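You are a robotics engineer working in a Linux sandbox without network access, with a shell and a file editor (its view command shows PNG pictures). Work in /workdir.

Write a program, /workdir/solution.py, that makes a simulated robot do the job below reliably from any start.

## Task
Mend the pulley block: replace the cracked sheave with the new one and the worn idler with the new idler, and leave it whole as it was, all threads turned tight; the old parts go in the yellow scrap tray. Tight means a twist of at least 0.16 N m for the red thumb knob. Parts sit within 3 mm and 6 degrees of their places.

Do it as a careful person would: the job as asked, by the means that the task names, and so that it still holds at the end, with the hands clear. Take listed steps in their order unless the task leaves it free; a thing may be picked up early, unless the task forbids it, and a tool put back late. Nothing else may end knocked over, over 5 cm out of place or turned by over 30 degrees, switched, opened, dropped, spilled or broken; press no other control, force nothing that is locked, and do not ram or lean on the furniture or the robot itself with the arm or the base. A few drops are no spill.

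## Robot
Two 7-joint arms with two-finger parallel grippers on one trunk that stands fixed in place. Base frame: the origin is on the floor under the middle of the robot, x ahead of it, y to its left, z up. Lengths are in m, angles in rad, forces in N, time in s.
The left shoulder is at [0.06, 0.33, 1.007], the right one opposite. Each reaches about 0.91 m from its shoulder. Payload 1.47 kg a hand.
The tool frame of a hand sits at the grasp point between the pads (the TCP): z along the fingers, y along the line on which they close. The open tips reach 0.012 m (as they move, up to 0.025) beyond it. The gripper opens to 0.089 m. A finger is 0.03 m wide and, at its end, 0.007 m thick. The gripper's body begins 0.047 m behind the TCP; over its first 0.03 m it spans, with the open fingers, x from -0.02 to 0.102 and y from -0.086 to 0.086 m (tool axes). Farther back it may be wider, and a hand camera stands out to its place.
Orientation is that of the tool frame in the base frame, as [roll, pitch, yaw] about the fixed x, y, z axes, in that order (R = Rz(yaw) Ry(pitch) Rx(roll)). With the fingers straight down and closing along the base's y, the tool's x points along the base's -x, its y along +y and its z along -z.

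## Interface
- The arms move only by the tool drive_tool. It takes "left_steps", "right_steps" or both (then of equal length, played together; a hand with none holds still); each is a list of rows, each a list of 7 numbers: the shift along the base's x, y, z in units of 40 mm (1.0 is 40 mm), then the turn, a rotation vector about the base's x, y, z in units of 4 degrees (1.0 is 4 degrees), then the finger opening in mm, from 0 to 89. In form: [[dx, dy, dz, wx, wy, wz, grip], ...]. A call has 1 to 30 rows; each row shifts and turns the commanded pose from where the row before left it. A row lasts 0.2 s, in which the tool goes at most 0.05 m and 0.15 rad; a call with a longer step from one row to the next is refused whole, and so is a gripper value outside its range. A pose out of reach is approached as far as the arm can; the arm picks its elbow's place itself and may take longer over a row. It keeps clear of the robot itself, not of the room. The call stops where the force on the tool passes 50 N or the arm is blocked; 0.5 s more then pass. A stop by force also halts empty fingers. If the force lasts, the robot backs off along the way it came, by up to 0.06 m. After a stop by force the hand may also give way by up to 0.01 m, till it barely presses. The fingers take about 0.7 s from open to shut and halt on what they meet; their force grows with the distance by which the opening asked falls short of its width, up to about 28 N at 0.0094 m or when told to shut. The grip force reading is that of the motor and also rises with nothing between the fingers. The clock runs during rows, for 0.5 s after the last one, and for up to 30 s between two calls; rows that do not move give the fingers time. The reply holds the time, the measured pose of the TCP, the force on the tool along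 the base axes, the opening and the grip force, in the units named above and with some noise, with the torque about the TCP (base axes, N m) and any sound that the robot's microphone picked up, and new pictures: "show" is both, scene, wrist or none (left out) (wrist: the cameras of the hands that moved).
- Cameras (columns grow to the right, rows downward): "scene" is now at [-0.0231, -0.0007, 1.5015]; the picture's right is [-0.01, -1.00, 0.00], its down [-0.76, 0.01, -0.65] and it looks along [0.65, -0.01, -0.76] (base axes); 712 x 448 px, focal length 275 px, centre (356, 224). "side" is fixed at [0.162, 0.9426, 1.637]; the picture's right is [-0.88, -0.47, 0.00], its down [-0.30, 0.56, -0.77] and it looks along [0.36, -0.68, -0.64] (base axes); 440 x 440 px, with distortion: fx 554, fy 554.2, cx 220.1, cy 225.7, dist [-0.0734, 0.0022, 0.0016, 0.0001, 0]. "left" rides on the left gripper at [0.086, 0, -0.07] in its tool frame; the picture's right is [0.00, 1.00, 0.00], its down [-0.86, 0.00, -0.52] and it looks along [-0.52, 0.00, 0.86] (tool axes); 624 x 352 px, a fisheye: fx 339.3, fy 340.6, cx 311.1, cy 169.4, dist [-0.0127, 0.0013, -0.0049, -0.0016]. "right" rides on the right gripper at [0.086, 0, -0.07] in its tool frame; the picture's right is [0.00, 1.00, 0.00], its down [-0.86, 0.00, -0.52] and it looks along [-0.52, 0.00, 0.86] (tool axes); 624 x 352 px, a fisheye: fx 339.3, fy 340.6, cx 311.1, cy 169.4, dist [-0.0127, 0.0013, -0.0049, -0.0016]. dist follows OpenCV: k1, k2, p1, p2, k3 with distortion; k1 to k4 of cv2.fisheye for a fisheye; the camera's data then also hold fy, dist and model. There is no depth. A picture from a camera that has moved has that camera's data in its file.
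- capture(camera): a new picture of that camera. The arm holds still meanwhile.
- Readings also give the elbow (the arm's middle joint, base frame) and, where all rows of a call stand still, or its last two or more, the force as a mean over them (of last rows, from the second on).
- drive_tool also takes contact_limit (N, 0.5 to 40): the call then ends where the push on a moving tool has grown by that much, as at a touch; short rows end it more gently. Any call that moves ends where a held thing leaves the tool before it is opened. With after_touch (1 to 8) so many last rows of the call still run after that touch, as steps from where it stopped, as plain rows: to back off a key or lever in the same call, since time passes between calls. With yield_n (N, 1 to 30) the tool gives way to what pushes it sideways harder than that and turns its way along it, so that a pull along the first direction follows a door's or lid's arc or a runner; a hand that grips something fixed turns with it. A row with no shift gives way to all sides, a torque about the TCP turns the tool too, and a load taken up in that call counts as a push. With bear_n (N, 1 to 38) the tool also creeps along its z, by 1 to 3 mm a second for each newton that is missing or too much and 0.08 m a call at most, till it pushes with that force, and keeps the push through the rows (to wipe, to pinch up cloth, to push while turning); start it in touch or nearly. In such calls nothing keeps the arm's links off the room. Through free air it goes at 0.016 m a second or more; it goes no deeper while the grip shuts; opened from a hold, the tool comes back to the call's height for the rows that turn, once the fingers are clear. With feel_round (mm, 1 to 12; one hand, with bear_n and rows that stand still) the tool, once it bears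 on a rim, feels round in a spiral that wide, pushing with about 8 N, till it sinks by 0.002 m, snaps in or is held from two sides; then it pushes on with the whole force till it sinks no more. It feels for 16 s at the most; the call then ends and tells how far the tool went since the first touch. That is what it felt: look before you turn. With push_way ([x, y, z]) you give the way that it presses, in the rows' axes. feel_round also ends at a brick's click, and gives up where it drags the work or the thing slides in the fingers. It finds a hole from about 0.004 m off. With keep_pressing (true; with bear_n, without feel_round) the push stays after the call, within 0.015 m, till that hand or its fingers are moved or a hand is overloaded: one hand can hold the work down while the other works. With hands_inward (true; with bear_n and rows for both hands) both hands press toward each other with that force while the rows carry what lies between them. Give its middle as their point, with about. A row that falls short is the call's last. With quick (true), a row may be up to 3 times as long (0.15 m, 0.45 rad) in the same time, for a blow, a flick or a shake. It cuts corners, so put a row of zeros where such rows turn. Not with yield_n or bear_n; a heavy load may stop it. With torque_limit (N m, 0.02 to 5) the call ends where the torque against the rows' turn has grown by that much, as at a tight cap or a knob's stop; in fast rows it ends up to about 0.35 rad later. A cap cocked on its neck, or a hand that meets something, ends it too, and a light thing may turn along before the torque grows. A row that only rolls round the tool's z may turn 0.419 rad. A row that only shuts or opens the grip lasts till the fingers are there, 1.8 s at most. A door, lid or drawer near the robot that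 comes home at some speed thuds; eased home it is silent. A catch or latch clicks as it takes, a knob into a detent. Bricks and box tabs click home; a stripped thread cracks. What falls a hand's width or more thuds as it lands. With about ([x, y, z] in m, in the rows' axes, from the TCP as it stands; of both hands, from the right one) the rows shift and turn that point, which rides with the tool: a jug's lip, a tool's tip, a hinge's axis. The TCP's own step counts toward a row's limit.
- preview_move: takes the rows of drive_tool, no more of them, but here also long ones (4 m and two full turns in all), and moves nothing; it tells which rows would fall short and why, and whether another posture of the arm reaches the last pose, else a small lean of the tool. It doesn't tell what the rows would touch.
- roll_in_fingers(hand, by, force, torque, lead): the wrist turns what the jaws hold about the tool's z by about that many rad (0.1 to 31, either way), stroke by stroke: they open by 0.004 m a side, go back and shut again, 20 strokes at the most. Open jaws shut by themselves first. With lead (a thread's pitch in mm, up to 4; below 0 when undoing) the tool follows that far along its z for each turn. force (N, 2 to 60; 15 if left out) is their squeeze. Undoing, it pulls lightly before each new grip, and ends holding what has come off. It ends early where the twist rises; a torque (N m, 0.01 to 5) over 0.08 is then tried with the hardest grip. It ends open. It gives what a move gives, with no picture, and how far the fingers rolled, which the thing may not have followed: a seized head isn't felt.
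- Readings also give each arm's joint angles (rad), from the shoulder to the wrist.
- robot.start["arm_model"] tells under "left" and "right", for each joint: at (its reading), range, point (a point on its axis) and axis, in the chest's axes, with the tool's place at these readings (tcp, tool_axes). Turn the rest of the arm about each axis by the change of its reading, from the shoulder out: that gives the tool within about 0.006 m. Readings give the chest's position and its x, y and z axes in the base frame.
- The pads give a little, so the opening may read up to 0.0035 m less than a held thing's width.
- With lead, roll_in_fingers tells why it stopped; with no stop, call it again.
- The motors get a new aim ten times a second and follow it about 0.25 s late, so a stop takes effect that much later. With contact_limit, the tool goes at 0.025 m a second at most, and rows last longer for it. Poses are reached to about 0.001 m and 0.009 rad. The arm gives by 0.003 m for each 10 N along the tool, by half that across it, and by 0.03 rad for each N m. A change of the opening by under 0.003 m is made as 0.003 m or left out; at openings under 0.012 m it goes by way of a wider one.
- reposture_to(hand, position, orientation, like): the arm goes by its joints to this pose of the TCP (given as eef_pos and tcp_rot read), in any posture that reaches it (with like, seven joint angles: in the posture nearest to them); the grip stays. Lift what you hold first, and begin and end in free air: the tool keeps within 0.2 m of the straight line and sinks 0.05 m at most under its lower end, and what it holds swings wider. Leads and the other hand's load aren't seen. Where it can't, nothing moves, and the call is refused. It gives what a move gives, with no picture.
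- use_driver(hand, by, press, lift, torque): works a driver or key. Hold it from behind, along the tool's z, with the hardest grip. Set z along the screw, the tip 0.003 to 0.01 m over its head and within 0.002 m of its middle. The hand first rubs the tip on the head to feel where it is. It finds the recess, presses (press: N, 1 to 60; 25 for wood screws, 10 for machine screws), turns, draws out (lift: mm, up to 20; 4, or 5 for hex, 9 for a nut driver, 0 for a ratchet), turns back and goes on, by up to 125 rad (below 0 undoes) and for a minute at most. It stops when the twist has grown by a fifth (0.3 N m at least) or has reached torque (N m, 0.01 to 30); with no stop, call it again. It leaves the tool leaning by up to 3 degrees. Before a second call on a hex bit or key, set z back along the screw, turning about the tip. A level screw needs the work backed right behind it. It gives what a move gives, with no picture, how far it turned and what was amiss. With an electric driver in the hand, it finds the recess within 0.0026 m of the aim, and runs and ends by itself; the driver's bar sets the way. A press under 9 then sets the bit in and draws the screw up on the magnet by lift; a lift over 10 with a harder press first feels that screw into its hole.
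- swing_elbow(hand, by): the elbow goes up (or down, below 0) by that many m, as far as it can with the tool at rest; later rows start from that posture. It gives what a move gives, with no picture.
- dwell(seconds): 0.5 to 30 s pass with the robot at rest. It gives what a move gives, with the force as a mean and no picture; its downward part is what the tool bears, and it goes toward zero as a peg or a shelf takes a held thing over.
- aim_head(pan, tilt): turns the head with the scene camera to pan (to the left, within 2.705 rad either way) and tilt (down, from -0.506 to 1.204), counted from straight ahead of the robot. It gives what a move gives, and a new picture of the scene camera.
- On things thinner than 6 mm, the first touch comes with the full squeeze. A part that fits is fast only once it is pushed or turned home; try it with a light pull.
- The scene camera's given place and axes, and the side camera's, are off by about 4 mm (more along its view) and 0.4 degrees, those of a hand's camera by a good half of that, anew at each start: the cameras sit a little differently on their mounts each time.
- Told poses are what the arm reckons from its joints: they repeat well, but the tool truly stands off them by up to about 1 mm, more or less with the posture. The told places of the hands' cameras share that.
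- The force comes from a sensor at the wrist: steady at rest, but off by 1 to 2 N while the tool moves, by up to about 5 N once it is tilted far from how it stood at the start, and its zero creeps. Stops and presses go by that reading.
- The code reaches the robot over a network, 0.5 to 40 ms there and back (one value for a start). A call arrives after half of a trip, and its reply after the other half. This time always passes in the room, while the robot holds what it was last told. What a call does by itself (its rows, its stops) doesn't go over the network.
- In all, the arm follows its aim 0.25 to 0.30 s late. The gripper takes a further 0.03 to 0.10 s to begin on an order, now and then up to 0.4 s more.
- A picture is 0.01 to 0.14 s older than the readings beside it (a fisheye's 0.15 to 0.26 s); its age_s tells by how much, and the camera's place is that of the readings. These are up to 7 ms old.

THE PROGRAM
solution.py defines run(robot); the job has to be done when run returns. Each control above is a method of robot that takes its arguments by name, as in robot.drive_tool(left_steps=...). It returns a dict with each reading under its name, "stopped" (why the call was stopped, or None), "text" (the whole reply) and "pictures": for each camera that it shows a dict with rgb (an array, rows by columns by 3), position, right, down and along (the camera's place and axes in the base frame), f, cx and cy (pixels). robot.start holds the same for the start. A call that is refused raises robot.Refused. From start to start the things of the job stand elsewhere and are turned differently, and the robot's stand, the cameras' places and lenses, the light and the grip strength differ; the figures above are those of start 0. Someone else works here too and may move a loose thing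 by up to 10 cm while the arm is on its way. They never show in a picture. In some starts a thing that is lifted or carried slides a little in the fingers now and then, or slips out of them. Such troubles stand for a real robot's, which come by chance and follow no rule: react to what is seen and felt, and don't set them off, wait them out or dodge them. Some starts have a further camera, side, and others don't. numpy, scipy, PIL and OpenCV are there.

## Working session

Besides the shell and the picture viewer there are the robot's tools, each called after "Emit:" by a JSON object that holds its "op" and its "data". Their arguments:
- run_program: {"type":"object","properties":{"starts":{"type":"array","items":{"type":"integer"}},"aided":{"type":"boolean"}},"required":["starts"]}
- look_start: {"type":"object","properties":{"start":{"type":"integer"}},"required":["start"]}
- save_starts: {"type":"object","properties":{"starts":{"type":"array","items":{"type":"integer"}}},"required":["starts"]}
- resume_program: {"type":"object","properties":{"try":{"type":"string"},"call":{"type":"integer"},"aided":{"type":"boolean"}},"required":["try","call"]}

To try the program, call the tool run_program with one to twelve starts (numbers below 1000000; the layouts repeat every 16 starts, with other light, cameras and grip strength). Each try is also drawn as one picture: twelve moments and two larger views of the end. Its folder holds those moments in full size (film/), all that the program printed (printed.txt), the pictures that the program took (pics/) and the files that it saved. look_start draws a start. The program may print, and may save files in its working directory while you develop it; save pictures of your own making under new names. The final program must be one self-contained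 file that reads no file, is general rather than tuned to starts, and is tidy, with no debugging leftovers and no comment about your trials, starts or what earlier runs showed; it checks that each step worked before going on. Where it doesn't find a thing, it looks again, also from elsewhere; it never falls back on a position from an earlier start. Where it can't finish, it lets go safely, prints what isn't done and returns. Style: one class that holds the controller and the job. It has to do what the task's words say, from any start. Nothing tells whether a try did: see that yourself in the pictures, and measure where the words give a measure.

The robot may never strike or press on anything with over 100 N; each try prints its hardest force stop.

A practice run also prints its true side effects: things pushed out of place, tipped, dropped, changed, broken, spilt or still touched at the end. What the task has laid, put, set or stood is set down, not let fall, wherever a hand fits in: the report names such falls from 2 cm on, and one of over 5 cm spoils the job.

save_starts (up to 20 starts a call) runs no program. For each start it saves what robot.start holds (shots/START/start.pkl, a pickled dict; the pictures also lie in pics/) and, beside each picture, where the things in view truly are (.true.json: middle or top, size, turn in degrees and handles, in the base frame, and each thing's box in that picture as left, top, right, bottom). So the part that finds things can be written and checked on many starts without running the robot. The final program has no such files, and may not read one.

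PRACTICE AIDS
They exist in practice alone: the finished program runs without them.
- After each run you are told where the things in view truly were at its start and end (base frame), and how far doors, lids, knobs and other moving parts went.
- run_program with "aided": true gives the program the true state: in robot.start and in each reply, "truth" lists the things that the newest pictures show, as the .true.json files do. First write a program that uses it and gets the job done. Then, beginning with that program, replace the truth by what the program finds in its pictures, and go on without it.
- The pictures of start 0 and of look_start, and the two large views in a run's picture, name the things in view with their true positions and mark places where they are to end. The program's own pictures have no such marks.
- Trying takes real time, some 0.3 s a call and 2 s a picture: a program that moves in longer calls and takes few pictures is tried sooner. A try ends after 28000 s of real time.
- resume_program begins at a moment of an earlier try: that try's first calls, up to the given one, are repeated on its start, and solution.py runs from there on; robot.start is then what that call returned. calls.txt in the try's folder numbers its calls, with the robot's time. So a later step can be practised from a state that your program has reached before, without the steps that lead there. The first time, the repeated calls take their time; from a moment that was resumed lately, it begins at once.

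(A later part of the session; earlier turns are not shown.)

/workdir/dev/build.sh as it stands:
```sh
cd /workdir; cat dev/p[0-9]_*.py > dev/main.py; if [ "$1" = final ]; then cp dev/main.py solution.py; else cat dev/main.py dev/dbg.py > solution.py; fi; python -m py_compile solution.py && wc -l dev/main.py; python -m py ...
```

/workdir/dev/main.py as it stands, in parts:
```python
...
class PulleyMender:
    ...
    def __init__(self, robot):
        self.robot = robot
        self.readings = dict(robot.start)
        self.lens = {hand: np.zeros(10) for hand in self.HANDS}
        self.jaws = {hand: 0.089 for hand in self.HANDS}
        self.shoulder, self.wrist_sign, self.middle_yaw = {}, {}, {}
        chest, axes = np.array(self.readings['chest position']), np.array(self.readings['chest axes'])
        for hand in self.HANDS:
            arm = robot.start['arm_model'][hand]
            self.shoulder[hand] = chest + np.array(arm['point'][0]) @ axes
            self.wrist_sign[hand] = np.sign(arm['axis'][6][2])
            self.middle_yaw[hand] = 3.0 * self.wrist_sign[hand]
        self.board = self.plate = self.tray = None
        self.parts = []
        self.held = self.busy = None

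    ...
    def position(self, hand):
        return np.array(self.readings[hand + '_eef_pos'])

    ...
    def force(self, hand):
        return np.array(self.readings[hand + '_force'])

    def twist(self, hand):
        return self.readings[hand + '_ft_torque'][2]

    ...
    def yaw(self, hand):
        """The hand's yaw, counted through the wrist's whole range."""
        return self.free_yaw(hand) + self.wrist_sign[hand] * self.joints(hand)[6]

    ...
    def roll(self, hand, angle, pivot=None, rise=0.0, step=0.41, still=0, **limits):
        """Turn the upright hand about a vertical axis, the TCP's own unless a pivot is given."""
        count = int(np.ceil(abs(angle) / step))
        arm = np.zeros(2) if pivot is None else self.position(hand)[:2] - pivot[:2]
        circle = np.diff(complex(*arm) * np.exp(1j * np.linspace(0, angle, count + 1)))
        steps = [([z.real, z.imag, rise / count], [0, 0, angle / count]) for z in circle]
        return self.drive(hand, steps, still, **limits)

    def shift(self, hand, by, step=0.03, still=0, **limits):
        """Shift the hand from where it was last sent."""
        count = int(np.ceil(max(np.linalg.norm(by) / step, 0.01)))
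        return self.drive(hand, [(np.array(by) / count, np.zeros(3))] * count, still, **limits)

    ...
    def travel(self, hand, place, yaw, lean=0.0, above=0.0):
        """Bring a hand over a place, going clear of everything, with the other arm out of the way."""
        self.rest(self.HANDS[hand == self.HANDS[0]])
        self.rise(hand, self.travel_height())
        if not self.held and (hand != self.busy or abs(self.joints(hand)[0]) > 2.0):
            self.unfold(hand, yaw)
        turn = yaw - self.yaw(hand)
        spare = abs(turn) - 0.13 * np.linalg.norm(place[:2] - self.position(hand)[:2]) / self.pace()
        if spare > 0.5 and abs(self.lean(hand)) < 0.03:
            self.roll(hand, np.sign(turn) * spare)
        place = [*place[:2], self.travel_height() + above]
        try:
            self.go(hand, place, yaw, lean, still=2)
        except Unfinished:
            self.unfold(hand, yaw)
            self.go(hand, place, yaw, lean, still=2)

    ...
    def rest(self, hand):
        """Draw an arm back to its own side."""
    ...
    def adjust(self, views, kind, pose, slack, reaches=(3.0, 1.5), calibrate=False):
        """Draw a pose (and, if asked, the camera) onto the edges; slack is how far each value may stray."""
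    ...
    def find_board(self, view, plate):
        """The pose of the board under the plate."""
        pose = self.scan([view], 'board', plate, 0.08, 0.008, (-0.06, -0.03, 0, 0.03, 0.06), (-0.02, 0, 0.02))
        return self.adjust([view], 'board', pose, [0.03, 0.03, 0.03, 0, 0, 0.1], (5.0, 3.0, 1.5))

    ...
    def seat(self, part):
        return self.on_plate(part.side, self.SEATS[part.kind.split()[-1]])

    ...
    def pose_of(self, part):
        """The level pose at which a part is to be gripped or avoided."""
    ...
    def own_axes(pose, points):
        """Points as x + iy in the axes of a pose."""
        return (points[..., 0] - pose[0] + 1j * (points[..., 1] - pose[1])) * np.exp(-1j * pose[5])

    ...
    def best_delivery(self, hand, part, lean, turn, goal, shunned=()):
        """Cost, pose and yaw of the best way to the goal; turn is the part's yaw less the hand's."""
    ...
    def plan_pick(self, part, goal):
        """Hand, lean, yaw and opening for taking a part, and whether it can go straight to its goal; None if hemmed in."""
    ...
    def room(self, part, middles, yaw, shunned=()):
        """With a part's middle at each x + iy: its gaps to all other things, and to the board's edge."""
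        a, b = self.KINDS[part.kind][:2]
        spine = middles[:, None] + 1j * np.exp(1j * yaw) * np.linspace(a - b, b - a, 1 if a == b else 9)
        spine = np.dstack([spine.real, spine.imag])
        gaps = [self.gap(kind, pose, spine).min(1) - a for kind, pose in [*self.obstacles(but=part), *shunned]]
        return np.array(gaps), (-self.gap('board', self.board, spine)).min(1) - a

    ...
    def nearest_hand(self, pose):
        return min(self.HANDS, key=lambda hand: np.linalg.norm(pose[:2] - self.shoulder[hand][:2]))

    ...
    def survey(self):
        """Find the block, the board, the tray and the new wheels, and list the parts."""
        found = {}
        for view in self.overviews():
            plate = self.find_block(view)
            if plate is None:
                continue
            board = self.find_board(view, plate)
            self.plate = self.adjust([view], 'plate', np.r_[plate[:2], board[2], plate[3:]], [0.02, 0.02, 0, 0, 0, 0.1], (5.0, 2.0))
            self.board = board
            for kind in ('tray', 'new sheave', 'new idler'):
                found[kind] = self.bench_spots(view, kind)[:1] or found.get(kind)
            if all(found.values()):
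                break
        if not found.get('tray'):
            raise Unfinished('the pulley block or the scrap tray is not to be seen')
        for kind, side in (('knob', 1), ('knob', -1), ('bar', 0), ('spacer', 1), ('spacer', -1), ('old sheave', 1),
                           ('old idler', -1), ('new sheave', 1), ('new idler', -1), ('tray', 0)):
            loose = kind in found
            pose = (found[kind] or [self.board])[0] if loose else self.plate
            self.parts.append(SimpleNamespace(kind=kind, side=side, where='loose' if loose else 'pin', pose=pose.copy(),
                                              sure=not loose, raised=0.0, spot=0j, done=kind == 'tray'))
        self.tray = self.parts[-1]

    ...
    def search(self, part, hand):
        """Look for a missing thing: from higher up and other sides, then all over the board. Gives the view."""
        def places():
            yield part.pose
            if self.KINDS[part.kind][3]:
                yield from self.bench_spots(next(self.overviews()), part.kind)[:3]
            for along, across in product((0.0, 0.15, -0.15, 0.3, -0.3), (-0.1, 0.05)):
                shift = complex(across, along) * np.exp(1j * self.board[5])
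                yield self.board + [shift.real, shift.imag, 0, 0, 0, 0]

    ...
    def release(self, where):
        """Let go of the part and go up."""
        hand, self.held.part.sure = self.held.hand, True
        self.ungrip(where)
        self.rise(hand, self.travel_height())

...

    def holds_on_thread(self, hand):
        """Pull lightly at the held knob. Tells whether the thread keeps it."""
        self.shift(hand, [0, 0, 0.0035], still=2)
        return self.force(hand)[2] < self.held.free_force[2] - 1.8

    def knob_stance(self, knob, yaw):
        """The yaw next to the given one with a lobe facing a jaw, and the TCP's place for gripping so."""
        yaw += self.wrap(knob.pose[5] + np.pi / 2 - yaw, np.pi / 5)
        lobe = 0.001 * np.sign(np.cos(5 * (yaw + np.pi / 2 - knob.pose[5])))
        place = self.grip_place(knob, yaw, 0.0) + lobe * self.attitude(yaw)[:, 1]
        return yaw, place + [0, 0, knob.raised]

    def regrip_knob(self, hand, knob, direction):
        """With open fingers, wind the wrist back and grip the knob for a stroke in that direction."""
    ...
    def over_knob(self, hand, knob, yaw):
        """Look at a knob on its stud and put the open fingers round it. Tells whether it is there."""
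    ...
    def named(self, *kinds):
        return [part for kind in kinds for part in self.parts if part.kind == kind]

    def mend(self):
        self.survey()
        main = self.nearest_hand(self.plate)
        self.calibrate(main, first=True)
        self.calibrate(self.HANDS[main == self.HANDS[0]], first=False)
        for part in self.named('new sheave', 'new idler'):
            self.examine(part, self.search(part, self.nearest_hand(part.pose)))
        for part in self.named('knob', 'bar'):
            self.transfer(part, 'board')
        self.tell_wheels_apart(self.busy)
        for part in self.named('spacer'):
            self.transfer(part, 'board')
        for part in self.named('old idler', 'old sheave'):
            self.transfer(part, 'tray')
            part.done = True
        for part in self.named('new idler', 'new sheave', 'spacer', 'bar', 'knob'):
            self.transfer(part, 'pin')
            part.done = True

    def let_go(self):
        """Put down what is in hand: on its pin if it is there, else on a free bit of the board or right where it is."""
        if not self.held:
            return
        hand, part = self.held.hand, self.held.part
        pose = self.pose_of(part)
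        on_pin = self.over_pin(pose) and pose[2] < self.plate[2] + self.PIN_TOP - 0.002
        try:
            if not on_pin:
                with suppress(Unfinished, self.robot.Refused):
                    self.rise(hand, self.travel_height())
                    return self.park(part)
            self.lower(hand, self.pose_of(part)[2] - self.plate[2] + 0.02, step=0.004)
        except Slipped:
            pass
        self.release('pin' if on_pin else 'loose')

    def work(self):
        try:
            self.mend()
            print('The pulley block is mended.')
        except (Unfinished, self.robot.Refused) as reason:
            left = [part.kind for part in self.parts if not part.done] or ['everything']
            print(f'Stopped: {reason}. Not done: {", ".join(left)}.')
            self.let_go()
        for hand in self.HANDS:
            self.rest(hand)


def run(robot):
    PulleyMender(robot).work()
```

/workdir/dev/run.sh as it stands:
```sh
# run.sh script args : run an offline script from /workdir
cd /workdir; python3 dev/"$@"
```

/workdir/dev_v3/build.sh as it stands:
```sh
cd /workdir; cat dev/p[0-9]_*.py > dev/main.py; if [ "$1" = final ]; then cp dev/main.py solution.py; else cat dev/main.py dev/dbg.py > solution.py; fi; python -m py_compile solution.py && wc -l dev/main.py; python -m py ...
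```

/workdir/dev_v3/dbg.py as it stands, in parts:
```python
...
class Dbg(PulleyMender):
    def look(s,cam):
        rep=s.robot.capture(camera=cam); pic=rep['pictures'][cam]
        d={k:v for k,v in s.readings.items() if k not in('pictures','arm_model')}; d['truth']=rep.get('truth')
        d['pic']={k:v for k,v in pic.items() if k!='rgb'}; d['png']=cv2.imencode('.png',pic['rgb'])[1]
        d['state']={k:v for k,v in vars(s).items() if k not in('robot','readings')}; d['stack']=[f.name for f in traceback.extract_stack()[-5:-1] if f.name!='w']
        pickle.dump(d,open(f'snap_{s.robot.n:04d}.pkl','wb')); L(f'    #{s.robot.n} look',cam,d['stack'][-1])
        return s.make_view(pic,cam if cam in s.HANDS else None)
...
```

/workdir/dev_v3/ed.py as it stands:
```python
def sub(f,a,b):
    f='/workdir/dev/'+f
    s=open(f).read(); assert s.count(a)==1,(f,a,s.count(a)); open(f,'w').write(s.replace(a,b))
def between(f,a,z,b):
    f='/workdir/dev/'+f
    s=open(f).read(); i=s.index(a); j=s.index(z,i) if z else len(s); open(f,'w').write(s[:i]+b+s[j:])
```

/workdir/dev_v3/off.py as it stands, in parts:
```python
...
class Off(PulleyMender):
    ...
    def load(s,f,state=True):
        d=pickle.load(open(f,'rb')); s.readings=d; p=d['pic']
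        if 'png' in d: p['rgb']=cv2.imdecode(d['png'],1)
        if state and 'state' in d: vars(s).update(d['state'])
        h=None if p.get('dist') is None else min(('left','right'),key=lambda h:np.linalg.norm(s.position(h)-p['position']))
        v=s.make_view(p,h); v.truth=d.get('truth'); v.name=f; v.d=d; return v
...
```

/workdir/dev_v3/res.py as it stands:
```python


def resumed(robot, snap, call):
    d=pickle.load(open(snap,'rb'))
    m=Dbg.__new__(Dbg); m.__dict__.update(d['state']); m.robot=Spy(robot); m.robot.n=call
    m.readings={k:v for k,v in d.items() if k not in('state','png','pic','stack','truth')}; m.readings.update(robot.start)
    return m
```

```bash
cd /workdir/dev && cat > t9.py <<'E'
from off import *
import json,sys
class R:
    Refused=KeyError
    def __init__(s,d): s.start=d
    def capture(s,camera): return s.start
    def aim_head(s,**k): return {}
for s in map(int,sys.argv[1:]):
    d=pickle.load(open(f'shots/{s}/start.pkl','rb')); m=PulleyMender(R(d)); m.rest=lambda h:None
    t0=time.time()
    try: m.survey()
    except Unfinished as e: print(s,e); continue
    o=[]
    for kinds,goal in ((('knob','bar','spacer'),'board'),(('old idler','old sheave'),'tray'),(('new idler','new sheave','spacer','bar','knob'),'pin')):
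        for p in m.named(*kinds):
            t=time.time(); pl=m.plan_pick(p,goal)
            if pl is None: o.append(f'{p.kind} HEMMED'); p.where=goal; continue
            m.busy=pl.hand
            m.held=SimpleNamespace(hand=pl.hand,lean=pl.lean,turn=m.pose_of(p)[5]-pl.yaw,part=p)
            if goal=='board': c,pose,yaw=m.best_delivery(pl.hand,p,pl.lean,m.held.turn,'board'); p.where='loose'
            else: c,pose,yaw=m.best_delivery(pl.hand,p,pl.lean,m.held.turn,goal); p.where=goal; p.done=True
            if pose is None: o.append(f'{p.kind} RELAY'); continue
            p.pose=pose; p.spot=m.own_axes(m.tray.pose,pose)
            if goal=='board':
                g,mg=m.room(p,np.array([complex(*pose[:2])]),pose[5])
                o.append(f'{p.kind[:3]} {pl.hand[0]}{pl.lean or ""} g{g.min()*1e3:.0f} m{mg[0]*1e3:.0f}'+(f' T{np.degrees(pose[5]):.0f}' if p.kind=='bar' else ''))
            elif pl.cost>3.5 or pl.lean: o.append(f'{p.kind} {pl.hand[0]}{pl.lean or ""} c{pl.cost:.1f}')
    print(s,(m.plate[:2]*1e3).round(),' | '.join(o),'%.0fs'%(time.time()-t0))
E
sh run.sh t9.py $(seq 0 15)
```

```text
0 [632.  70.] kno l g41 m73 | kno l g40 m48 | bar l g25 m38 T0 | spa l g40 m40 | spa l g31 m65 | old sheave r0.2 c1.8 2s
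1 [527.  70.] kno l g43 m48 | kno l g40 m58 | bar l g42 m38 T-0 | spa l g41 m65 | spa l g31 m100 2s
2 [613. -23.] kno l g39 m98 | kno r g40 m33 | bar r g40 m33 T0 | spa l g43 m85 | spa r g32 m35 2s
3 [671. -79.] kno r0.1 g41 m38 | kno r g13 m8 | bar r g38 m48 T0 | spa r g25 m10 | spa r g17 m100 | new idler r0.3 c2.5 | new sheave l0.1 c2.0 2s
4 [615. -72.] kno l g33 m103 | kno r g39 m33 | bar r g41 m38 T-0 | spa l g40 m40 | spa r g32 m35 | new idler l0.1 c1.4 2s
5 [627. -29.] kno l g41 m73 | kno r g24 m98 | bar r g37 m38 T0 | spa l g41 m35 | spa r g32 m35 2s
6 [664. 117.] kno l g43 m58 | kno l g27 m53 | bar l g41 m68 T-0 | spa l g29 m10 | spa l g26 m10 | old idler l0.1 c1.4 | old sheave l0.3 c2.2 2s
7 [675. 113.] kno l g43 m43 | kno l g14 m48 | bar l g35 m38 T90 | spa l g38 m20 | spa l g41 m30 | old idler l0.2 c2.1 | old sheave r0.4 c3.1 2s
8 [663. -27.] kno l g43 m83 | kno r g39 m13 | bar r g23 m53 T-90 | spa l g41 m60 | spa r g33 m10 | new idler l0.2 c1.8 4s
9 [622.  34.] kno l g40 m68 | kno r g42 m68 | bar l g43 m38 T90 | spa l g40 m55 | spa r g43 m80 2s
10 [618. -28.] kno l g44 m93 | kno r g43 m53 | bar r g38 m43 T-0 | spa r g39 m35 | spa r g31 m35 2s
11 [663.  62.] kno l g43 m63 | kno l g14 m33 | bar l g19 m38 T90 | spa l g40 m50 | spa l g25 m10 | old sheave r0.2 c2.1 3s
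12 [573. -17.] kno l g40 m53 | kno r g39 m38 | bar r g37 m43 T-0 | spa r g41 m35 | spa r g31 m35 2s
13 [569. -29.] kno l g43 m83 | kno r g41 m68 | bar r g42 m38 T0 | spa r g41 m35 | spa r g44 m85 2s
14 [563. 124.] kno l g41 m48 | kno l g41 m38 | bar l g41 m38 T0 | spa l g41 m75 | spa l g38 m75 2s
15 [514. -20.] kno l g43 m93 | kno r g43 m53 | bar r g42 m38 T0 | spa r g39 m35 | spa r g43 m45 2s
```

```bash
cd /workdir && ls runs/021_start20/snap_* | tail -1; tail -3 runs/021_start20/calls.txt; cat > dev/e24.py <<'E'
def run(robot):
    import glob
    m=resumed(robot,sorted(glob.glob('/workdir/runs/021_start20/snap_*.pkl'))[-1],504)
    m.held=None; m.busy=None
    try:
        for knob,way in zip(m.named('knob'),(-1,1)):
            knob.where='pin'; knob.raised=0
            hand=m.nearest_hand(m.seat(knob))
            m.over_knob(hand,knob,m.middle_yaw[hand]-way*m.STROKE/2)
            m.regrip_knob(hand,knob,way)
            y0=m.yaw(hand); o=[]
            for i in range(14):
                m.roll(hand,way*0.025,m.seat(knob),still=2)
                o.append((round(float(np.degrees(m.yaw(hand)-y0)),1),round(m.twist(hand)-m.held.free_twist,2)))
                if way<0 and o[-1][1]>0.36: break
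            print('tighten' if way<0 else 'undo',o)
            m.release('pin')
    except Exception: print(traceback.format_exc()[-500:])
E
sh dev/build.sh; cat dev/main.py dev/dbg.py dev/res.py dev/e24.py > solution.py
```

```text
runs/021_start20/snap_0447.pkl
502 795.4 s drive_tool
503 796.1 s drive_tool
504 799.5 s drive_tool
1550 dev/main.py
```

Emit:
{"op": "resume_program", "data": {"try": "021_start20", "call": 504, "aided": true}}

```text
start 20: the program ran to its end; ended at 844 s after 40 calls; force stops 0; side effects: none; picture: runs/024_start20/film.png
truly, at the start (base frame, m): new sheave middle [0.549, 0.074, 0.781], turned -45.0 degrees; new idler middle [0.526, 0.218, 0.781], turned -156.0 degrees; cable keeper middle [0.62, -0.08, 0.806], turned -90.0 degrees; cover bar middle [0.62, -0.08, 0.83], turned -90.0 degrees; red thumb knob middle [0.62, -0.033, 0.845], turned -90.0 degrees; red thumb knob middle [0.62, -0.127, 0.845], turned -90.0 degrees; cracked sheave middle [0.62, -0.033, 0.806], turned -90.0 degrees; worn idler middle [0.62, -0.127, 0.806], turned -90.0 degrees; scrap top [0.61, -0.34, 0.776], turned -90.0 degrees; yellow scrap tray middle [0.61, -0.34, 0.784], turned -90.0 degrees; pulley bracket middle [0.62, -0.08, 0.809], turned -90.0 degrees; pulley board middle [0.65, -0.08, 0.766], turned -90.0 degrees
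truly, at the end (base frame, m): new sheave middle [0.619, -0.034, 0.806], turned 94.0 degrees; new idler middle [0.62, -0.128, 0.806], turned 74.0 degrees; cable keeper middle [0.62, -0.081, 0.806], turned -90.0 degrees; cover bar middle [0.62, -0.08, 0.83], turned -90.0 degrees; red thumb knob middle [0.62, -0.034, 0.845], turned 115.0 degrees; red thumb knob middle [0.62, -0.128, 0.845], turned -142.0 degrees; cracked sheave middle [0.611, -0.371, 0.785], turned -80.0 degrees; worn idler middle [0.607, -0.311, 0.785], turned -80.0 degrees; scrap top [0.61, -0.34, 0.776], turned -90.0 degrees; pulley bracket middle [0.62, -0.081, 0.809], turned -90.0 degrees; pulley board middle [0.65, -0.08, 0.766], turned -90.0 degrees; yellow scrap tray middle [0.61, -0.34, 0.784], turned -90.0 degrees; pulley block leaflet middle [0.916, -0.042, 0.893], turned -86.0 degrees
truly, parts that move: check scale tare button slides from 0 (shut) to 2 (open) mm: -0 at the start, -0 to -0 on the way, -0 at the end
tighten [(-0.9, 0.27), (-2.1, 0.29), (-3.5, 0.29), (-5.2, 0.3), (-6.5, 0.3), (-7.8, 0.28), (-9.1, 0.45)]
undo [(1.2, -0.22), (2.6, -0.2), (4.0, -0.18), (5.3, -0.16), (6.9, -0.15), (8.4, -0.12), (9.8, -0.11), (11.3, -0.1), (12.8, -0.07), (14.1, -0.07), (15.5, -0.05), (17.1, -0.04), (18.4, -0.03), (20.2, -0.03)]
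```

```bash
cd /workdir; ls runs/024_start20/pics | head; cat dev/crop.py; awk 'length>120' dev/main.py | wc -l; python3 - <<'E'
import pickle,glob,cv2,numpy as np
best=[]
for f in glob.glob('/workdir/runs/021_start2[2347]/snap_*.pkl'):
    d=pickle.load(open(f,'rb')); p=d['pic']
    if p.get('dist') is None: continue
    pl=d['state']['plate']; tgt=pl[:3]+[0.27,0,0.13]; v=tgt-p['position']; c=v@p['along']/np.linalg.norm(v)
    best.append((c,f))
best.sort(reverse=True); print(best[:3])
d=pickle.load(open(best[0][1],'rb')); cv2.imwrite('/workdir/pics/m.png',cv2.resize(cv2.imdecode(d['png'],1)[...,::-1],None,fx=2,fy=2,interpolation=cv2.INTER_CUBIC))
E
```

```text
561_right.json
561_right.png
578_right.json
578_right.png
# crop.py cols scale run:call... : zoom on the held part with belief drawn
from off import *
import sys
m=Off(); ims=[]; sc=int(sys.argv[2])
for c in sys.argv[3:]:
    run,c=c.split(':'); v=m.load(f'runs/{run}/snap_{int(c):04d}.pkl')
    k,p=m.held.part.kind,m.pose_of(m.held.part)
    im=m.draw(v,[(k,p)],sc); u=m.project(v,p[:3]+[0,0,.005]).astype(int); r=70 if k=='spacer' else 110
    im=im[max(u[1]-r,0)*sc:(u[1]+r)*sc,(u[0]-r)*sc:(u[0]+r)*sc].copy(); cv2.putText(im,run+':'+c,(4,14),0,.5,(0,255,255),1); ims.append(im)
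grid(ims,int(sys.argv[1]))
7
[(np.float64(0.7623654954425038), '/workdir/runs/021_start27/snap_0006.pkl'), (np.float64(0.7622847347443424), '/workdir/runs/021_start22/snap_0006.pkl'), (np.float64(0.7607223062290085), '/workdir/runs/021_start23/snap_0006.pkl')]
```

View /workdir/pics/m.png

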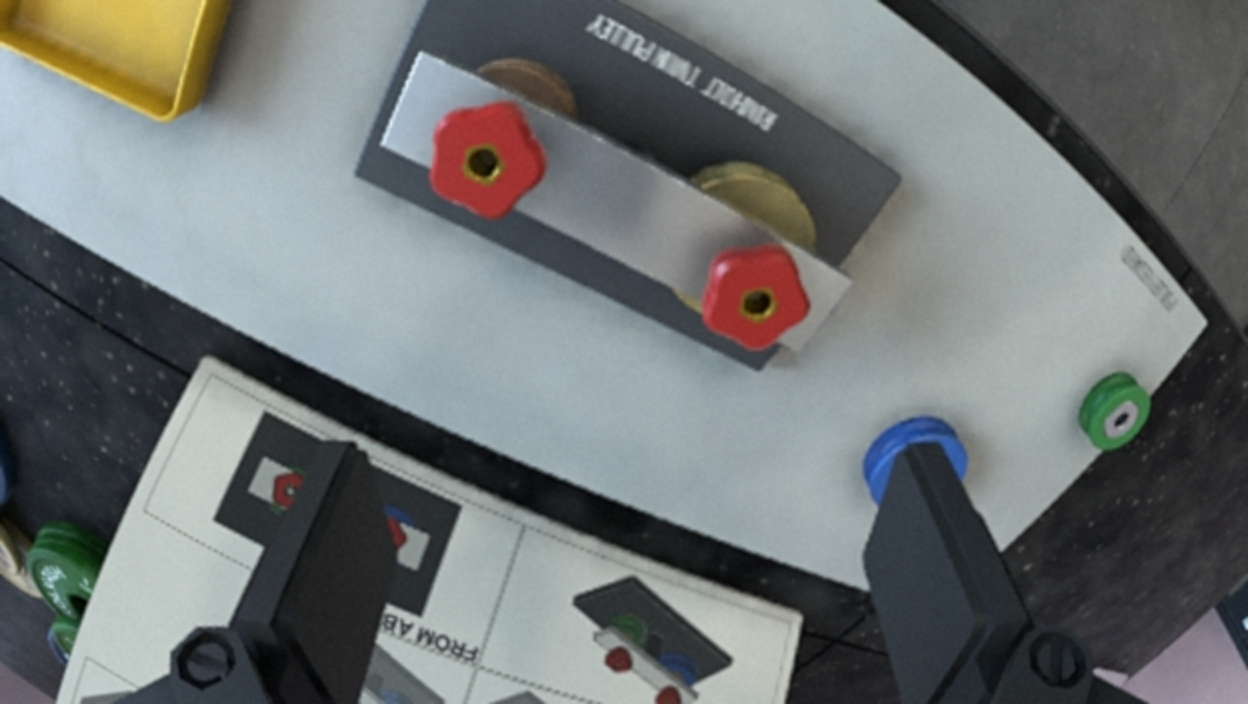

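```bash
cd /workdir && python3 - <<'E'
import cv2,glob
f=sorted(glob.glob('runs/021_start27/film/*'));print(f[:14])
im=cv2.imread('runs/021_start27/film.png')[665:765,245:380]
cv2.imwrite('pics/m.png',cv2.resize(im,None,fx=7,fy=7,interpolation=cv2.INTER_CUBIC))
E
```

```text
['runs/021_start27/film/00_0s.png', 'runs/021_start27/film/01_36s.png', 'runs/021_start27/film/02_73s.png', 'runs/021_start27/film/03_123s.png', 'runs/021_start27/film/04_172s.png', 'runs/021_start27/film/05_241s.png', 'runs/021_start27/film/06_334s.png', 'runs/021_start27/film/07_461s.png', 'runs/021_start27/film/08_600s.png', 'runs/021_start27/film/09_745s.png', 'runs/021_start27/film/10_871s.png', 'runs/021_start27/film/11_993s.png']
```

View /workdir/pics/m.png

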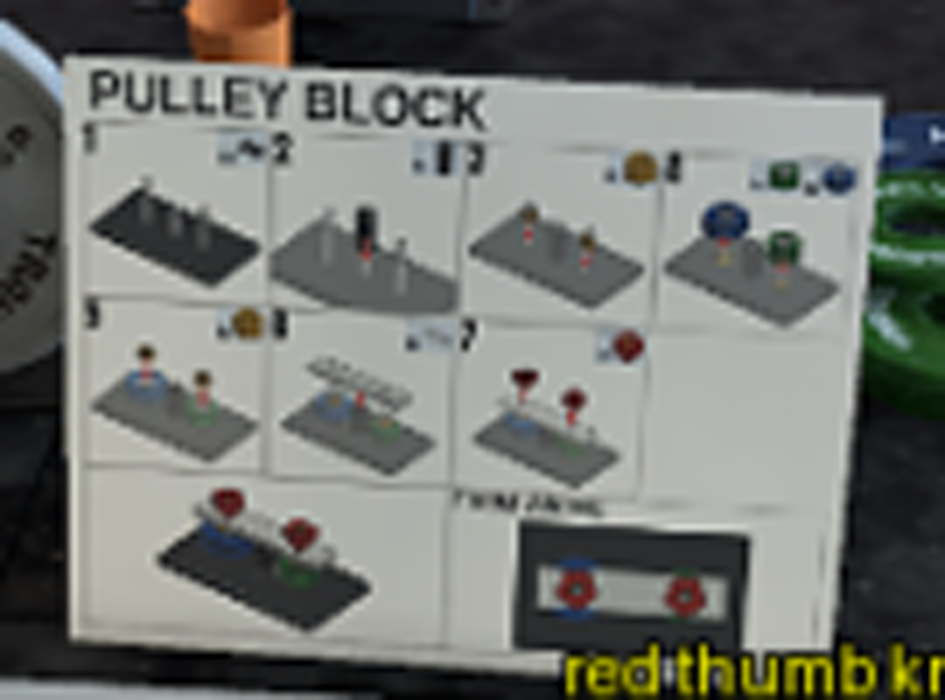

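```bash
cd /workdir/dev && sed -i "s/('old idler','old sheave')/('old sheave','old idler')/; s/('new idler','new sheave','spacer'/('new sheave','new idler','spacer'/" t9.py && sh run.sh t9.py $(seq 0 15) | sed 's/ kno.*spa [lr] g[0-9]* m[0-9]*//' ; awk 'length>120 {print FILENAME":"FNR": "$0}' p[0-9]_*.py
```

```text
0 [632.  70.] | old sheave r0.2 c2.0 2s
1 [527.  70.] 2s
2 [613. -23.] 3s
3 [671. -79.] | new sheave l0.1 c2.0 | new idler l0.3 c2.4 3s
4 [615. -72.] | new idler l0.1 c1.4 2s
5 [627. -29.] 2s
6 [664. 117.] | old sheave l0.1 c1.4 | old idler r0.2 c2.1 2s
7 [675. 113.] | old sheave l0.2 c2.2 | old idler r0.2 c2.2 2s
8 [663. -27.] | new idler l0.2 c1.6 4s
9 [622.  34.] 3s
10 [618. -28.] 2s
11 [663.  62.] | old sheave r0.2 c2.3 3s
12 [573. -17.] 2s
13 [569. -29.] 2s
14 [563. 124.] 2s
15 [514. -20.] 2s
p2_vision.py:86:             rows = [[p.real, p.imag, n.real, n.imag, height - 0.001, 0.010, 0] for p, n in zip(rim, normal / abs(normal))]
p2_vision.py:129:         """The best pose on a grid round the given one; rises follow the first view's ray, tilts keep the top in place."""
p2_vision.py:136:         poses[:, :3] += Rotation.from_euler('xyz', pose[3:]).apply(up) - Rotation.from_euler('xyz', poses[:, 3:]).apply(up)
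p4_plan.py:155:         """Hand, lean, yaw and opening for taking a part, and whether it can go straight to its goal; None if hemmed in."""
p4_plan.py:165:             options.append(SimpleNamespace(cost=costs.min(), hand=hand, lean=lean, yaw=yaws[costs.argmin()], opening=opening))
p4_plan.py:245:             spots += [(cost, np.r_[place[:2], self.plate[2], 0, 0, yaw]) for cost, place in zip(costs[usable], places[usable])]
p5_look.py:24:             self.plate = self.adjust([view], 'plate', np.r_[plate[:2], board[2], plate[3:]], [0.02, 0.02, 0, 0, 0, 0.1], (5.0, 2.0))
```

```bash
cd /workdir && awk '/== transfer old idler tray/,/== transfer old sheave/' runs/022_start23/log.txt | grep -v '^    #' | cut -c1-150 | head -14; echo; awk '/== transfer knob pin/,0' runs/022_start27/log.txt | grep -v '^    #' | awk '/== transfer knob pin t941/,0' | cut -c1-150 | head -48
```

```text
== transfer old idler tray t457
  search tray right t457
  unfold right  t461
  > unfold [1.2, 0.13, -0.77, 1.78, 0.09, 1.26, 0.27]
  > locate tray at [ 661.3 -140.9  773. ] rpy[ 0.  0. -1.] ERR [ 1.3 -0.9  1. ] tyaw 0.0 tilt 0 score 0.92
  pick old idler tray t466
  > plan_pick right lean 0.2 yaw -120 open 0.059 cost 1.79 direct True
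  > locate spacer at [624.4 -20.2 773. ] rpy[0.  0.  0.3] ERR [-1.6  0.8  1. ] tyaw 0.0 tilt 0 score 0.85
  > follow_plate plate at [670.6 120.3 773. ] rpy[ 0.   0.  -1.1] ERR [1.6 0.3 1. ] tyaw 0.0 tilt 0 score 0.96
  > close_in True
  lift_off right old idler t475
  scrap old idler t479
  > measure_slide old idler at [ 660.1 -171.5  873.8] rpy[ 0.  0. 10.] ERR [0.1 0.5 0.8] tyaw 9.0 tilt 0 score 0.70 off [-5.4  0.  27.1]
  > carry [  -9.8 -292.2] turn -1 yaw -110 lean 0.2

== transfer knob pin t941
  pick knob pin t941
  > plan_pick left lean 0.0 yaw 130 open 0.047 cost 0.74 direct True
  > locate knob at [611.1 311.6 778.1] rpy[  44.4  -12.4 -172.3] ERR [-2.9 -8.4 16.1] tyaw 145.0 tilt 49 score 0.59
  search knob left t944
  > locate knob at [610.3 312.1 773.2] rpy[-32.6  33.   37. ] ERR [-3.7 -7.9 11.2] tyaw 145.0 tilt 49 score 0.80
  > examine knob at [611.6 310.8 778.7] rpy[-35.5  36.8  34.7] ERR [-2.4 -9.2 16.7] tyaw 145.0 tilt 49 sure True
  > plan_pick left lean 0.0 yaw 260 open 0.057 cost 7.04 direct False
  > locate knob at [611.5 310.6 778.7] rpy[-35.5  36.8  34.9] ERR [-2.5 -9.4 16.7] tyaw 145.0 tilt 49 score 0.83
  > locate knob at [611.2 311.  778.7] rpy[-35.5  36.8  34. ] ERR [-2.8 -9.  16.7] tyaw 145.0 tilt 49 score 0.67
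  > close_in True
  > measure_grip knob at [611.4 320.  771.1] rpy[ 0.   0.  43.2] ERR [-1.6 -0.   9.1] tyaw 146.0 tilt 49 score 0.35 off [ 1.1 -1.2 28.4]
  lift_off left knob t962
  park knob t964
  > measure_slide knob at [660.2 229.5 870.5] rpy[  0.    0.  -46.6] ERR [ 2.2 -1.5 -6.5] tyaw 63.0 tilt 6 score 0.18 off [-11.1  -1.2  29.7]
  > carry [ -6.6 162. ] turn -0 yaw 170 lean 0.8
  release loose t975
  > set_down True
  pick knob pin t980
  search knob left t980
  > locate knob at [655.9 233.7 771.1] rpy[  0.    0.  -45.4] ERR [-2.1 -1.3 -0.9] tyaw 64.0 tilt 0 score 0.83
  > examine knob at [656.6 233.1 771.1] rpy[  0.    0.  -44.3] ERR [-1.4 -1.9 -0.9] tyaw 64.0 tilt 0 sure True
  > plan_pick left lean 0.0 yaw 298 open 0.047 cost 0.91 direct True
  > locate knob at [656.5 232.6 771.1] rpy[  0.    0.  -44.1] ERR [-1.5 -2.4 -0.9] tyaw 64.0 tilt 0 score 0.91
  > locate knob at [656.6 232.8 771.1] rpy[  0.    0.  -45.4] ERR [-1.4 -2.2 -0.9] tyaw 64.0 tilt 0 score 0.88
  > close_in True
  > measure_grip knob at [657.5 232.4 771.1] rpy[  0.    0.  -45.4] ERR [-0.5 -2.6 -0.9] tyaw 63.0 tilt 1 score 0.70 off [-0.3  0.2 27.9]
  lift_off left knob t992
  fit knob t994
  > measure_slide knob at [665.8  19.9 875.2] rpy[  0.    0.  -26.6] ERR [-0.2 -2.1 -0.8] tyaw 82.0 tilt 1 score 0.78 off [-0.4  0.2 23.4]
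  > carry [ -1. -47.] turn -1 yaw 316 lean 0.0
  > follow_plate plate at [667.7  69.2 771.1] rpy[ 0.  0. -1.] ERR [-1.3 -0.8 -0.9] tyaw 0.0 tilt 0 score 0.63
  > probe off 2.8+2.9j miss [2.9 1.8] sunk -0.3 F [-0.1  0.   0.6]
  > probe off 0.0+0.0j miss [0.3 0.4] sunk -0.1 F [0.  0.  0.8]
  > probe off 0.9-0.8j miss [ 0.9 -1.3] sunk 4.2 F [ 0.8 -0.1  0.7]
  > holds_on_thread False
  > probe off -0.9+0.8j miss [ 1.6 -3.5] sunk -4.0 F [  2.   -1.9 -15.3]
  > probe off 1.2+0.3j miss [ 1.2 -0.6] sunk -7.7 F [-0.1  0.3  1. ]
  > probe off -1.2-0.3j miss [-0.7 -0.7] sunk -7.6 F [0.  0.2 0.8]
  > probe off 0.3+1.2j miss [0.3 0.7] sunk -7.5 F [-0.1  0.3  0.6]
  > probe off -0.3-1.2j miss [ 0.7 -1.7] sunk -7.6 F [-0.1  0.1  0.8]
  > probe off 1.5+1.6j miss [1.5 1.7] sunk -7.4 F [0.1 0.1 0.6]
  > probe off -1.5-1.6j miss [-1.5 -1.6] sunk -7.4 F [0.2 0.2 0.6]
  > probe off -0.6+2.1j miss [-0.4  2. ] sunk -7.3 F [-0.1  0.1  0.7]
  > probe off 0.6-2.1j miss [ 0.6 -2.3] sunk -7.2 F [ 0.1 -0.5  0.3]
  > probe off -2.1+0.5j miss [-2.1 -0.1] sunk -7.3 F [0.  0.1 0.6]
  > probe off 2.1-0.5j miss [ 1.9 -0.8] sunk -7.6 F [-0.2  0.2  0.7]
  > probe off 2.3-2.3j miss [ 2.3 -2.2] sunk -7.5 F [-0.2  0.2  0.7]
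```

```bash
cd /workdir && awk '/== transfer knob pin t941/,0' runs/022_start27/log.txt | awk '/probe off 0.0\+0.0j/,0' | cut -c1-165 | head -22; grep -h -B1 'holds_on_thread' runs/02[0-2]_*/log.txt | awk '/^    #/{f=$0} /holds_on_thread/{match(f,/F \[[^]]*\]/); s=substr(f,RSTART+3,RLENGTH-4); n=split(s,a," "); print $3, a[n]}' | sort | awk '{b=int($2); c[$1" "b]++} END{for(k in c) print k, c[k]}' | sort -k1,1 -k2,2n
```

```text
  > probe off 0.0+0.0j miss [0.3 0.4] sunk -0.1 F [0.  0.  0.8]
    #705 t1010 l n1 d[0.  0.  2.9] w0 g0 -> [666.7  22.7 872. ] F [ 0.3 -0.1  0. ] Tz -0.01 W32.5 J [ 0.7  0.9 -0.4  2.7] 
    #706 t1011 l n1 d[ 0.6 -1.3  0. ] w0 g0 -> [666.9  21.1 871.8] F [0.1 0.1 0. ] Tz -0.01 W32.5 J [ 0.7  0.9 -0.4  2.7] 
    #707 t1012 l n1 d[0.4 0.3 0. ] w0 g0 -> [668.2  21.4 871.5] F [0.1 0.  0.1] Tz 0.0 W32.5 J [ 0.7  0.9 -0.4  2.7] 
    #708 t1012 l n1 d[-0.9  0.   0. ] w0 g0 -> [667.   21.3 871.4] F [0.  0.  0.1] Tz -0.01 W32.5 J [ 0.7  0.9 -0.4  2.7] 
    #709 t1014 l n6 d[  0.    0.  -11.6] w0 g0 con=3.0 -> [667.4  21.  864.6] F [ 0.8 -0.1  0.7] Tz -0.01 W32.5 J [ 0.7  0.9 -0.4  2.7] stopped in row 5 (left hand):
  > probe off 0.9-0.8j miss [ 0.9 -1.3] sunk 4.2 F [ 0.8 -0.1  0.7]
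    #710 t1015 l n2 d[ 0.  0. -2.] w0 g0 -> [667.4  21.1 864.6] F [ 5.9 -2.4  1. ] Tz -0.01 W32.5 J [ 0.7  0.9 -0.4  2.7] 
    #711 t1018 l n13 d[ 0.3 -0.5 -1. ] w-288 g0 -> [667.8  21.7 864. ] F [-1.5  1.5  4.2] Tz 0.02 W32.5 J [ 0.2  0.9  0.5 -2. ] 
    #712 t1019 l n1 d[0.  0.  1.5] w0 g0 -> [667.8  21.7 864. ] F [ 2.6 -0.6  2.2] Tz -0.01 W32.5 J [ 0.2  0.9  0.5 -2. ] 
    #713 t1020 l n3 d[0.  0.  3.5] w0 g0 -> [667.8  21.7 864. ] F [ 3.5  0.  -1.6] Tz -0.01 W32.5 J [ 0.2  0.9  0.5 -2. ] 
  > holds_on_thread False
    #714 t1020 l n1 d[ 0.   0.  10.8] w-0 g0 -> [665.3  21.9 864.1] F [ -0.8   0.2 -17.5] Tz 0.04 W32.5 J [ 0.2  0.9  0.5 -2. ] 
    #715 t1021 l n1 d[ 2.5 -0.2 10.7] w0 g0 -> [668.1  22.4 871.1] F [  0.8   2.1 -21.9] Tz 0.01 W32.9 J [ 0.2  0.9  0.5 -2. ] 
    #716 t1022 l n1 d[-0.3 -0.7  3.7] w-0 g0 -> [667.   20.3 871.7] F [  0.8   1.6 -21.1] Tz -0.01 W32.9 J [ 0.2  0.9  0.5 -2. ] 
    #717 t1023 l n1 d[0.8 1.4 3.1] w0 g0 -> [667.8  21.6 874.6] F [  0.3   0.3 -21.2] Tz -0.02 W32.9 J [ 0.2  0.9  0.5 -2. ] 
    #718 t1026 l n13 d[0. 0. 0.] w288 g0 -> [669.2  22.3 889.9] F [  0.5   0.4 -19.9] Tz -0.07 W32.9 J [ 0.7  0.9 -0.3  2.7] 
    #719 t1027 l n2 d[ -1.4  -0.7 -15.3] w-0 g0 -> [667.3  15.9 882. ] F [  2.6  -6.9 -12.2] Tz -0.01 W32.9 J [ 0.7  0.9 -0.3  2.7] 
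    #720 t1028 l n2 d[ 0.5  5.7 -7.4] w0 g0 -> [668.3  20.5 875.4] F [  3.8  -7.4 -11.8] Tz -0.04 W32.9 J [ 0.7  0.9 -0.4  2.7] 
    #721 t1029 l n1 d[0. 0. 1.] w0 g0 -> [668.1  20.4 875.3] F [  2.9  -7.6 -12.4] Tz -0.02 W32.9 J [ 0.7  0.9 -0.4  2.7] 
    #722 t1030 l n8 d[  0.    0.  -15.5] w0 g0 con=3.0 -> [668.1  18.8 872.8] F [  2.   -1.9 -15.3] Tz 0.0 W32.9 J [ 0.7  0.9 -0.4  2.7] stopped in row 5 (left hand)
  > probe off -0.9+0.8j miss [ 1.6 -3.5] sunk -4.0 F [  2.   -1.9 -15.3]
False -1 8
False 0 40
False 1 2
True -11 2
True -10 4
True -9 20
True -8 32
True -7 65
True -6 70
True -5 88
True -4 55
True -3 33
True -2 5
True -1 1
```

```bash
cd /workdir && python3 - <<'E'
import glob,re,numpy as np
out={True:[],False:[]}
for f in glob.glob('runs/01[36]_*/log.txt')+glob.glob('runs/02[0-2]_*/log.txt'):
    zs=[]
    for l in open(f):
        m=re.search(r'-> \[([^\]]*)\] F \[([^\]]*)\]',l)
        if m: zs.append((float(m[1].split()[2]),float(m[2].split()[2])))
        if '> holds_on_thread' in l: out['True' in l].append((zs[-1][0]-zs[-2][0],zs[-1][1],zs[-2][1]))
for k,v in out.items():
    v=np.array(v); print(k,len(v),'rise pct',np.percentile(v[:,0],[0,2,25,50,75,98,100]).round(1),'F',np.percentile(v[:,1],[0,2,25,50,75,98,100]).round(1),'F before',np.percentile(v[:,2],[0,2,50,98,100]).round(1))
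v=np.array(out[False]); print(v[np.argsort(v[:,0])[:8]].round(1).tolist())
v=np.array(out[True]); print(v[np.argsort(-v[:,1])[:12]].round(1).tolist())
E
```

```text
True 610 rise pct [-0.2  0.   0.   0.   0.   0.1  2.3] F [-11.3  -9.9  -7.3  -6.1  -5.1  -3.1  -1.4] F before [-3.6 -3.  -0.3  2.7  3.4]
False 80 rise pct [0.  2.2 2.9 3.1 3.4 4.4 4.7] F [-1.7 -1.6 -0.5 -0.3  0.   0.8  1.1] F before [-1.1 -0.8 -0.2  1.3  2.2]
[[0.0, -1.6, 2.2], [2.1, 0.3, -0.1], [2.2, -1.5, 0.3], [2.5, -1.3, 0.0], [2.5, 0.0, 0.0], [2.5, -1.3, 0.0], [2.6, -1.2, 0.0], [2.6, -0.4, 0.8]]
[[2.3, -1.4, -0.5], [1.6, -2.1, -0.6], [0.0, -2.2, 2.0], [1.6, -2.2, 0.1], [0.0, -2.5, 3.4], [0.0, -2.6, 0.3], [0.0, -2.9, 1.7], [0.0, -2.9, 1.1], [0.0, -3.0, 2.7], [0.1, -3.0, 2.3], [0.1, -3.0, 2.7], [0.0, -3.0, 1.7]]
```

```bash
cd /workdir/dev && python3 - <<'E'
from ed import *
between('p7_fit.py',"    def holds_on_thread(","    def knob_stance(",
'''    def holds_on_thread(self, hand):
        """Pull lightly at the held knob till it resists or comes up. Tells whether the thread keeps it."""
        start = self.position(hand)[2]
        for pull in (0.0035, 0.002, 0.002, 0.002):
            self.shift(hand, [0, 0, pull], still=2)
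            if self.force(hand)[2] < self.held.free_force[2] - 3.0:
                break
            if self.position(hand)[2] > start + 0.0025:
                return False
        return True

''')
sub('p8_job.py',"self.named('old idler', 'old sheave')","self.named('old sheave', 'old idler')")
sub('p8_job.py',"self.named('new idler', 'new sheave', 'spacer'","self.named('new sheave', 'new idler', 'spacer'")
sub('p8_job.py',"            except Unfinished:\n                setbacks","            except self.troubles:\n                setbacks")
sub('p8_job.py',"with suppress(Unfinished, self.robot.Refused):","with suppress(*self.troubles):")
between('p8_job.py',"    def work(self):","\n\ndef run(",
'''    def work(self):
        try:
            self.mend()
            print('The pulley block is mended.')
        except self.troubles as reason:
            left = [part.kind for part in self.parts if not part.done] or ['everything']
            print(f'Stopped: {reason}. Not done: {", ".join(left)}.')
            with suppress(*self.troubles):
                self.let_go()
        for hand in self.HANDS:
            with suppress(Slipped, *self.troubles):
                self.rest(hand)
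''')
sub('p0_head.py',"        self.readings = dict(robot.start)","        self.troubles = (Unfinished, robot.Refused)\n        self.readings = dict(robot.start)")
sub('p2_vision.py','''            rows = [[p.real, p.imag, n.real, n.imag, height - 0.001, 0.010, 0] for p, n in zip(rim, normal / abs(normal))]''',
'''            normal /= abs(normal)
            rows = [[p.real, p.imag, n.real, n.imag, height - 0.001, 0.010, 0] for p, n in zip(rim, normal)]''')
sub('p2_vision.py','"""The best pose on a grid round the given one; rises follow the first view\'s ray, tilts keep the top in place."""',
 '"""The best pose on a grid round a given one. Rises follow the first view\'s ray; tilts pivot on the top."""')
sub('p2_vision.py','''        poses[:, :3] += Rotation.from_euler('xyz', pose[3:]).apply(up) - Rotation.from_euler('xyz', poses[:, 3:]).apply(up)
''','''        poses[:, :3] += Rotation.from_euler('xyz', pose[3:]).apply(up)
        poses[:, :3] -= Rotation.from_euler('xyz', poses[:, 3:]).apply(up)
''')
sub('p4_plan.py','"""Hand, lean, yaw and opening for taking a part, and whether it can go straight to its goal; None if hemmed in."""',
 '"""Hand, lean, yaw and opening to take a part, and whether it can go straight on; None if it is hemmed in."""')
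sub('p4_plan.py','''            options.append(SimpleNamespace(cost=costs.min(), hand=hand, lean=lean, yaw=yaws[costs.argmin()], opening=opening))''',
'''            yaw = yaws[costs.argmin()]
            options.append(SimpleNamespace(cost=costs.min(), hand=hand, lean=lean, yaw=yaw, opening=opening))''')
sub('p4_plan.py','''            spots += [(cost, np.r_[place[:2], self.plate[2], 0, 0, yaw]) for cost, place in zip(costs[usable], places[usable])]''',
'''            spots += [(costs[i], np.r_[places[i, :2], self.plate[2], 0, 0, yaw]) for i in np.flatnonzero(usable)]''')
between('p5_look.py',"            board = self.find_board(view, plate)","            for kind in ('tray',",
'''            self.board = self.find_board(view, plate)
            plate[2] = self.board[2]
            self.plate = self.adjust([view], 'plate', plate, [0.02, 0.02, 0, 0, 0, 0.1], (5.0, 2.0))
''')
sub('res.py',"m.robot.n=call","m.robot.n=call; m.troubles=(Unfinished,robot.Refused)")
sub('dbg.py',"if k not in('robot','readings')","if k not in('robot','readings','troubles')")
E
sh build.sh; awk 'length>120' main.py | wc -l; sh run.sh t9.py 3 7 11; grep -c DROP ../solution.py
```

```text
1558 dev/main.py
7
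3 [671. -79.] kno r0.1 g41 m38 | kno r g13 m8 | bar r g38 m48 T0 | spa r g25 m10 | spa r g17 m100 | new sheave l0.1 c2.0 | new idler l0.3 c2.4 3s
7 [675. 113.] kno l g43 m43 | kno l g14 m48 | bar l g35 m38 T90 | spa l g38 m20 | spa l g41 m30 | old sheave l0.2 c2.2 | old idler r0.2 c2.2 2s
11 [663.  62.] kno l g43 m63 | kno l g14 m33 | bar l g19 m38 T90 | spa l g40 m50 | spa l g25 m10 | old sheave r0.2 c2.3 3s
0
Traceback (most recent call last):
  File "<stdin>", line 33, in <module>
  File "/workdir/dev/ed.py", line 3, in sub
    s=open(f).read(); assert s.count(a)==1,(f,a,s.count(a)); open(f,'w').write(s.replace(a,b))
                             ^^^^^^^^^^^^^
AssertionError: ('/workdir/dev/p0_head.py', '        self.readings = dict(robot.start)', 0)
```

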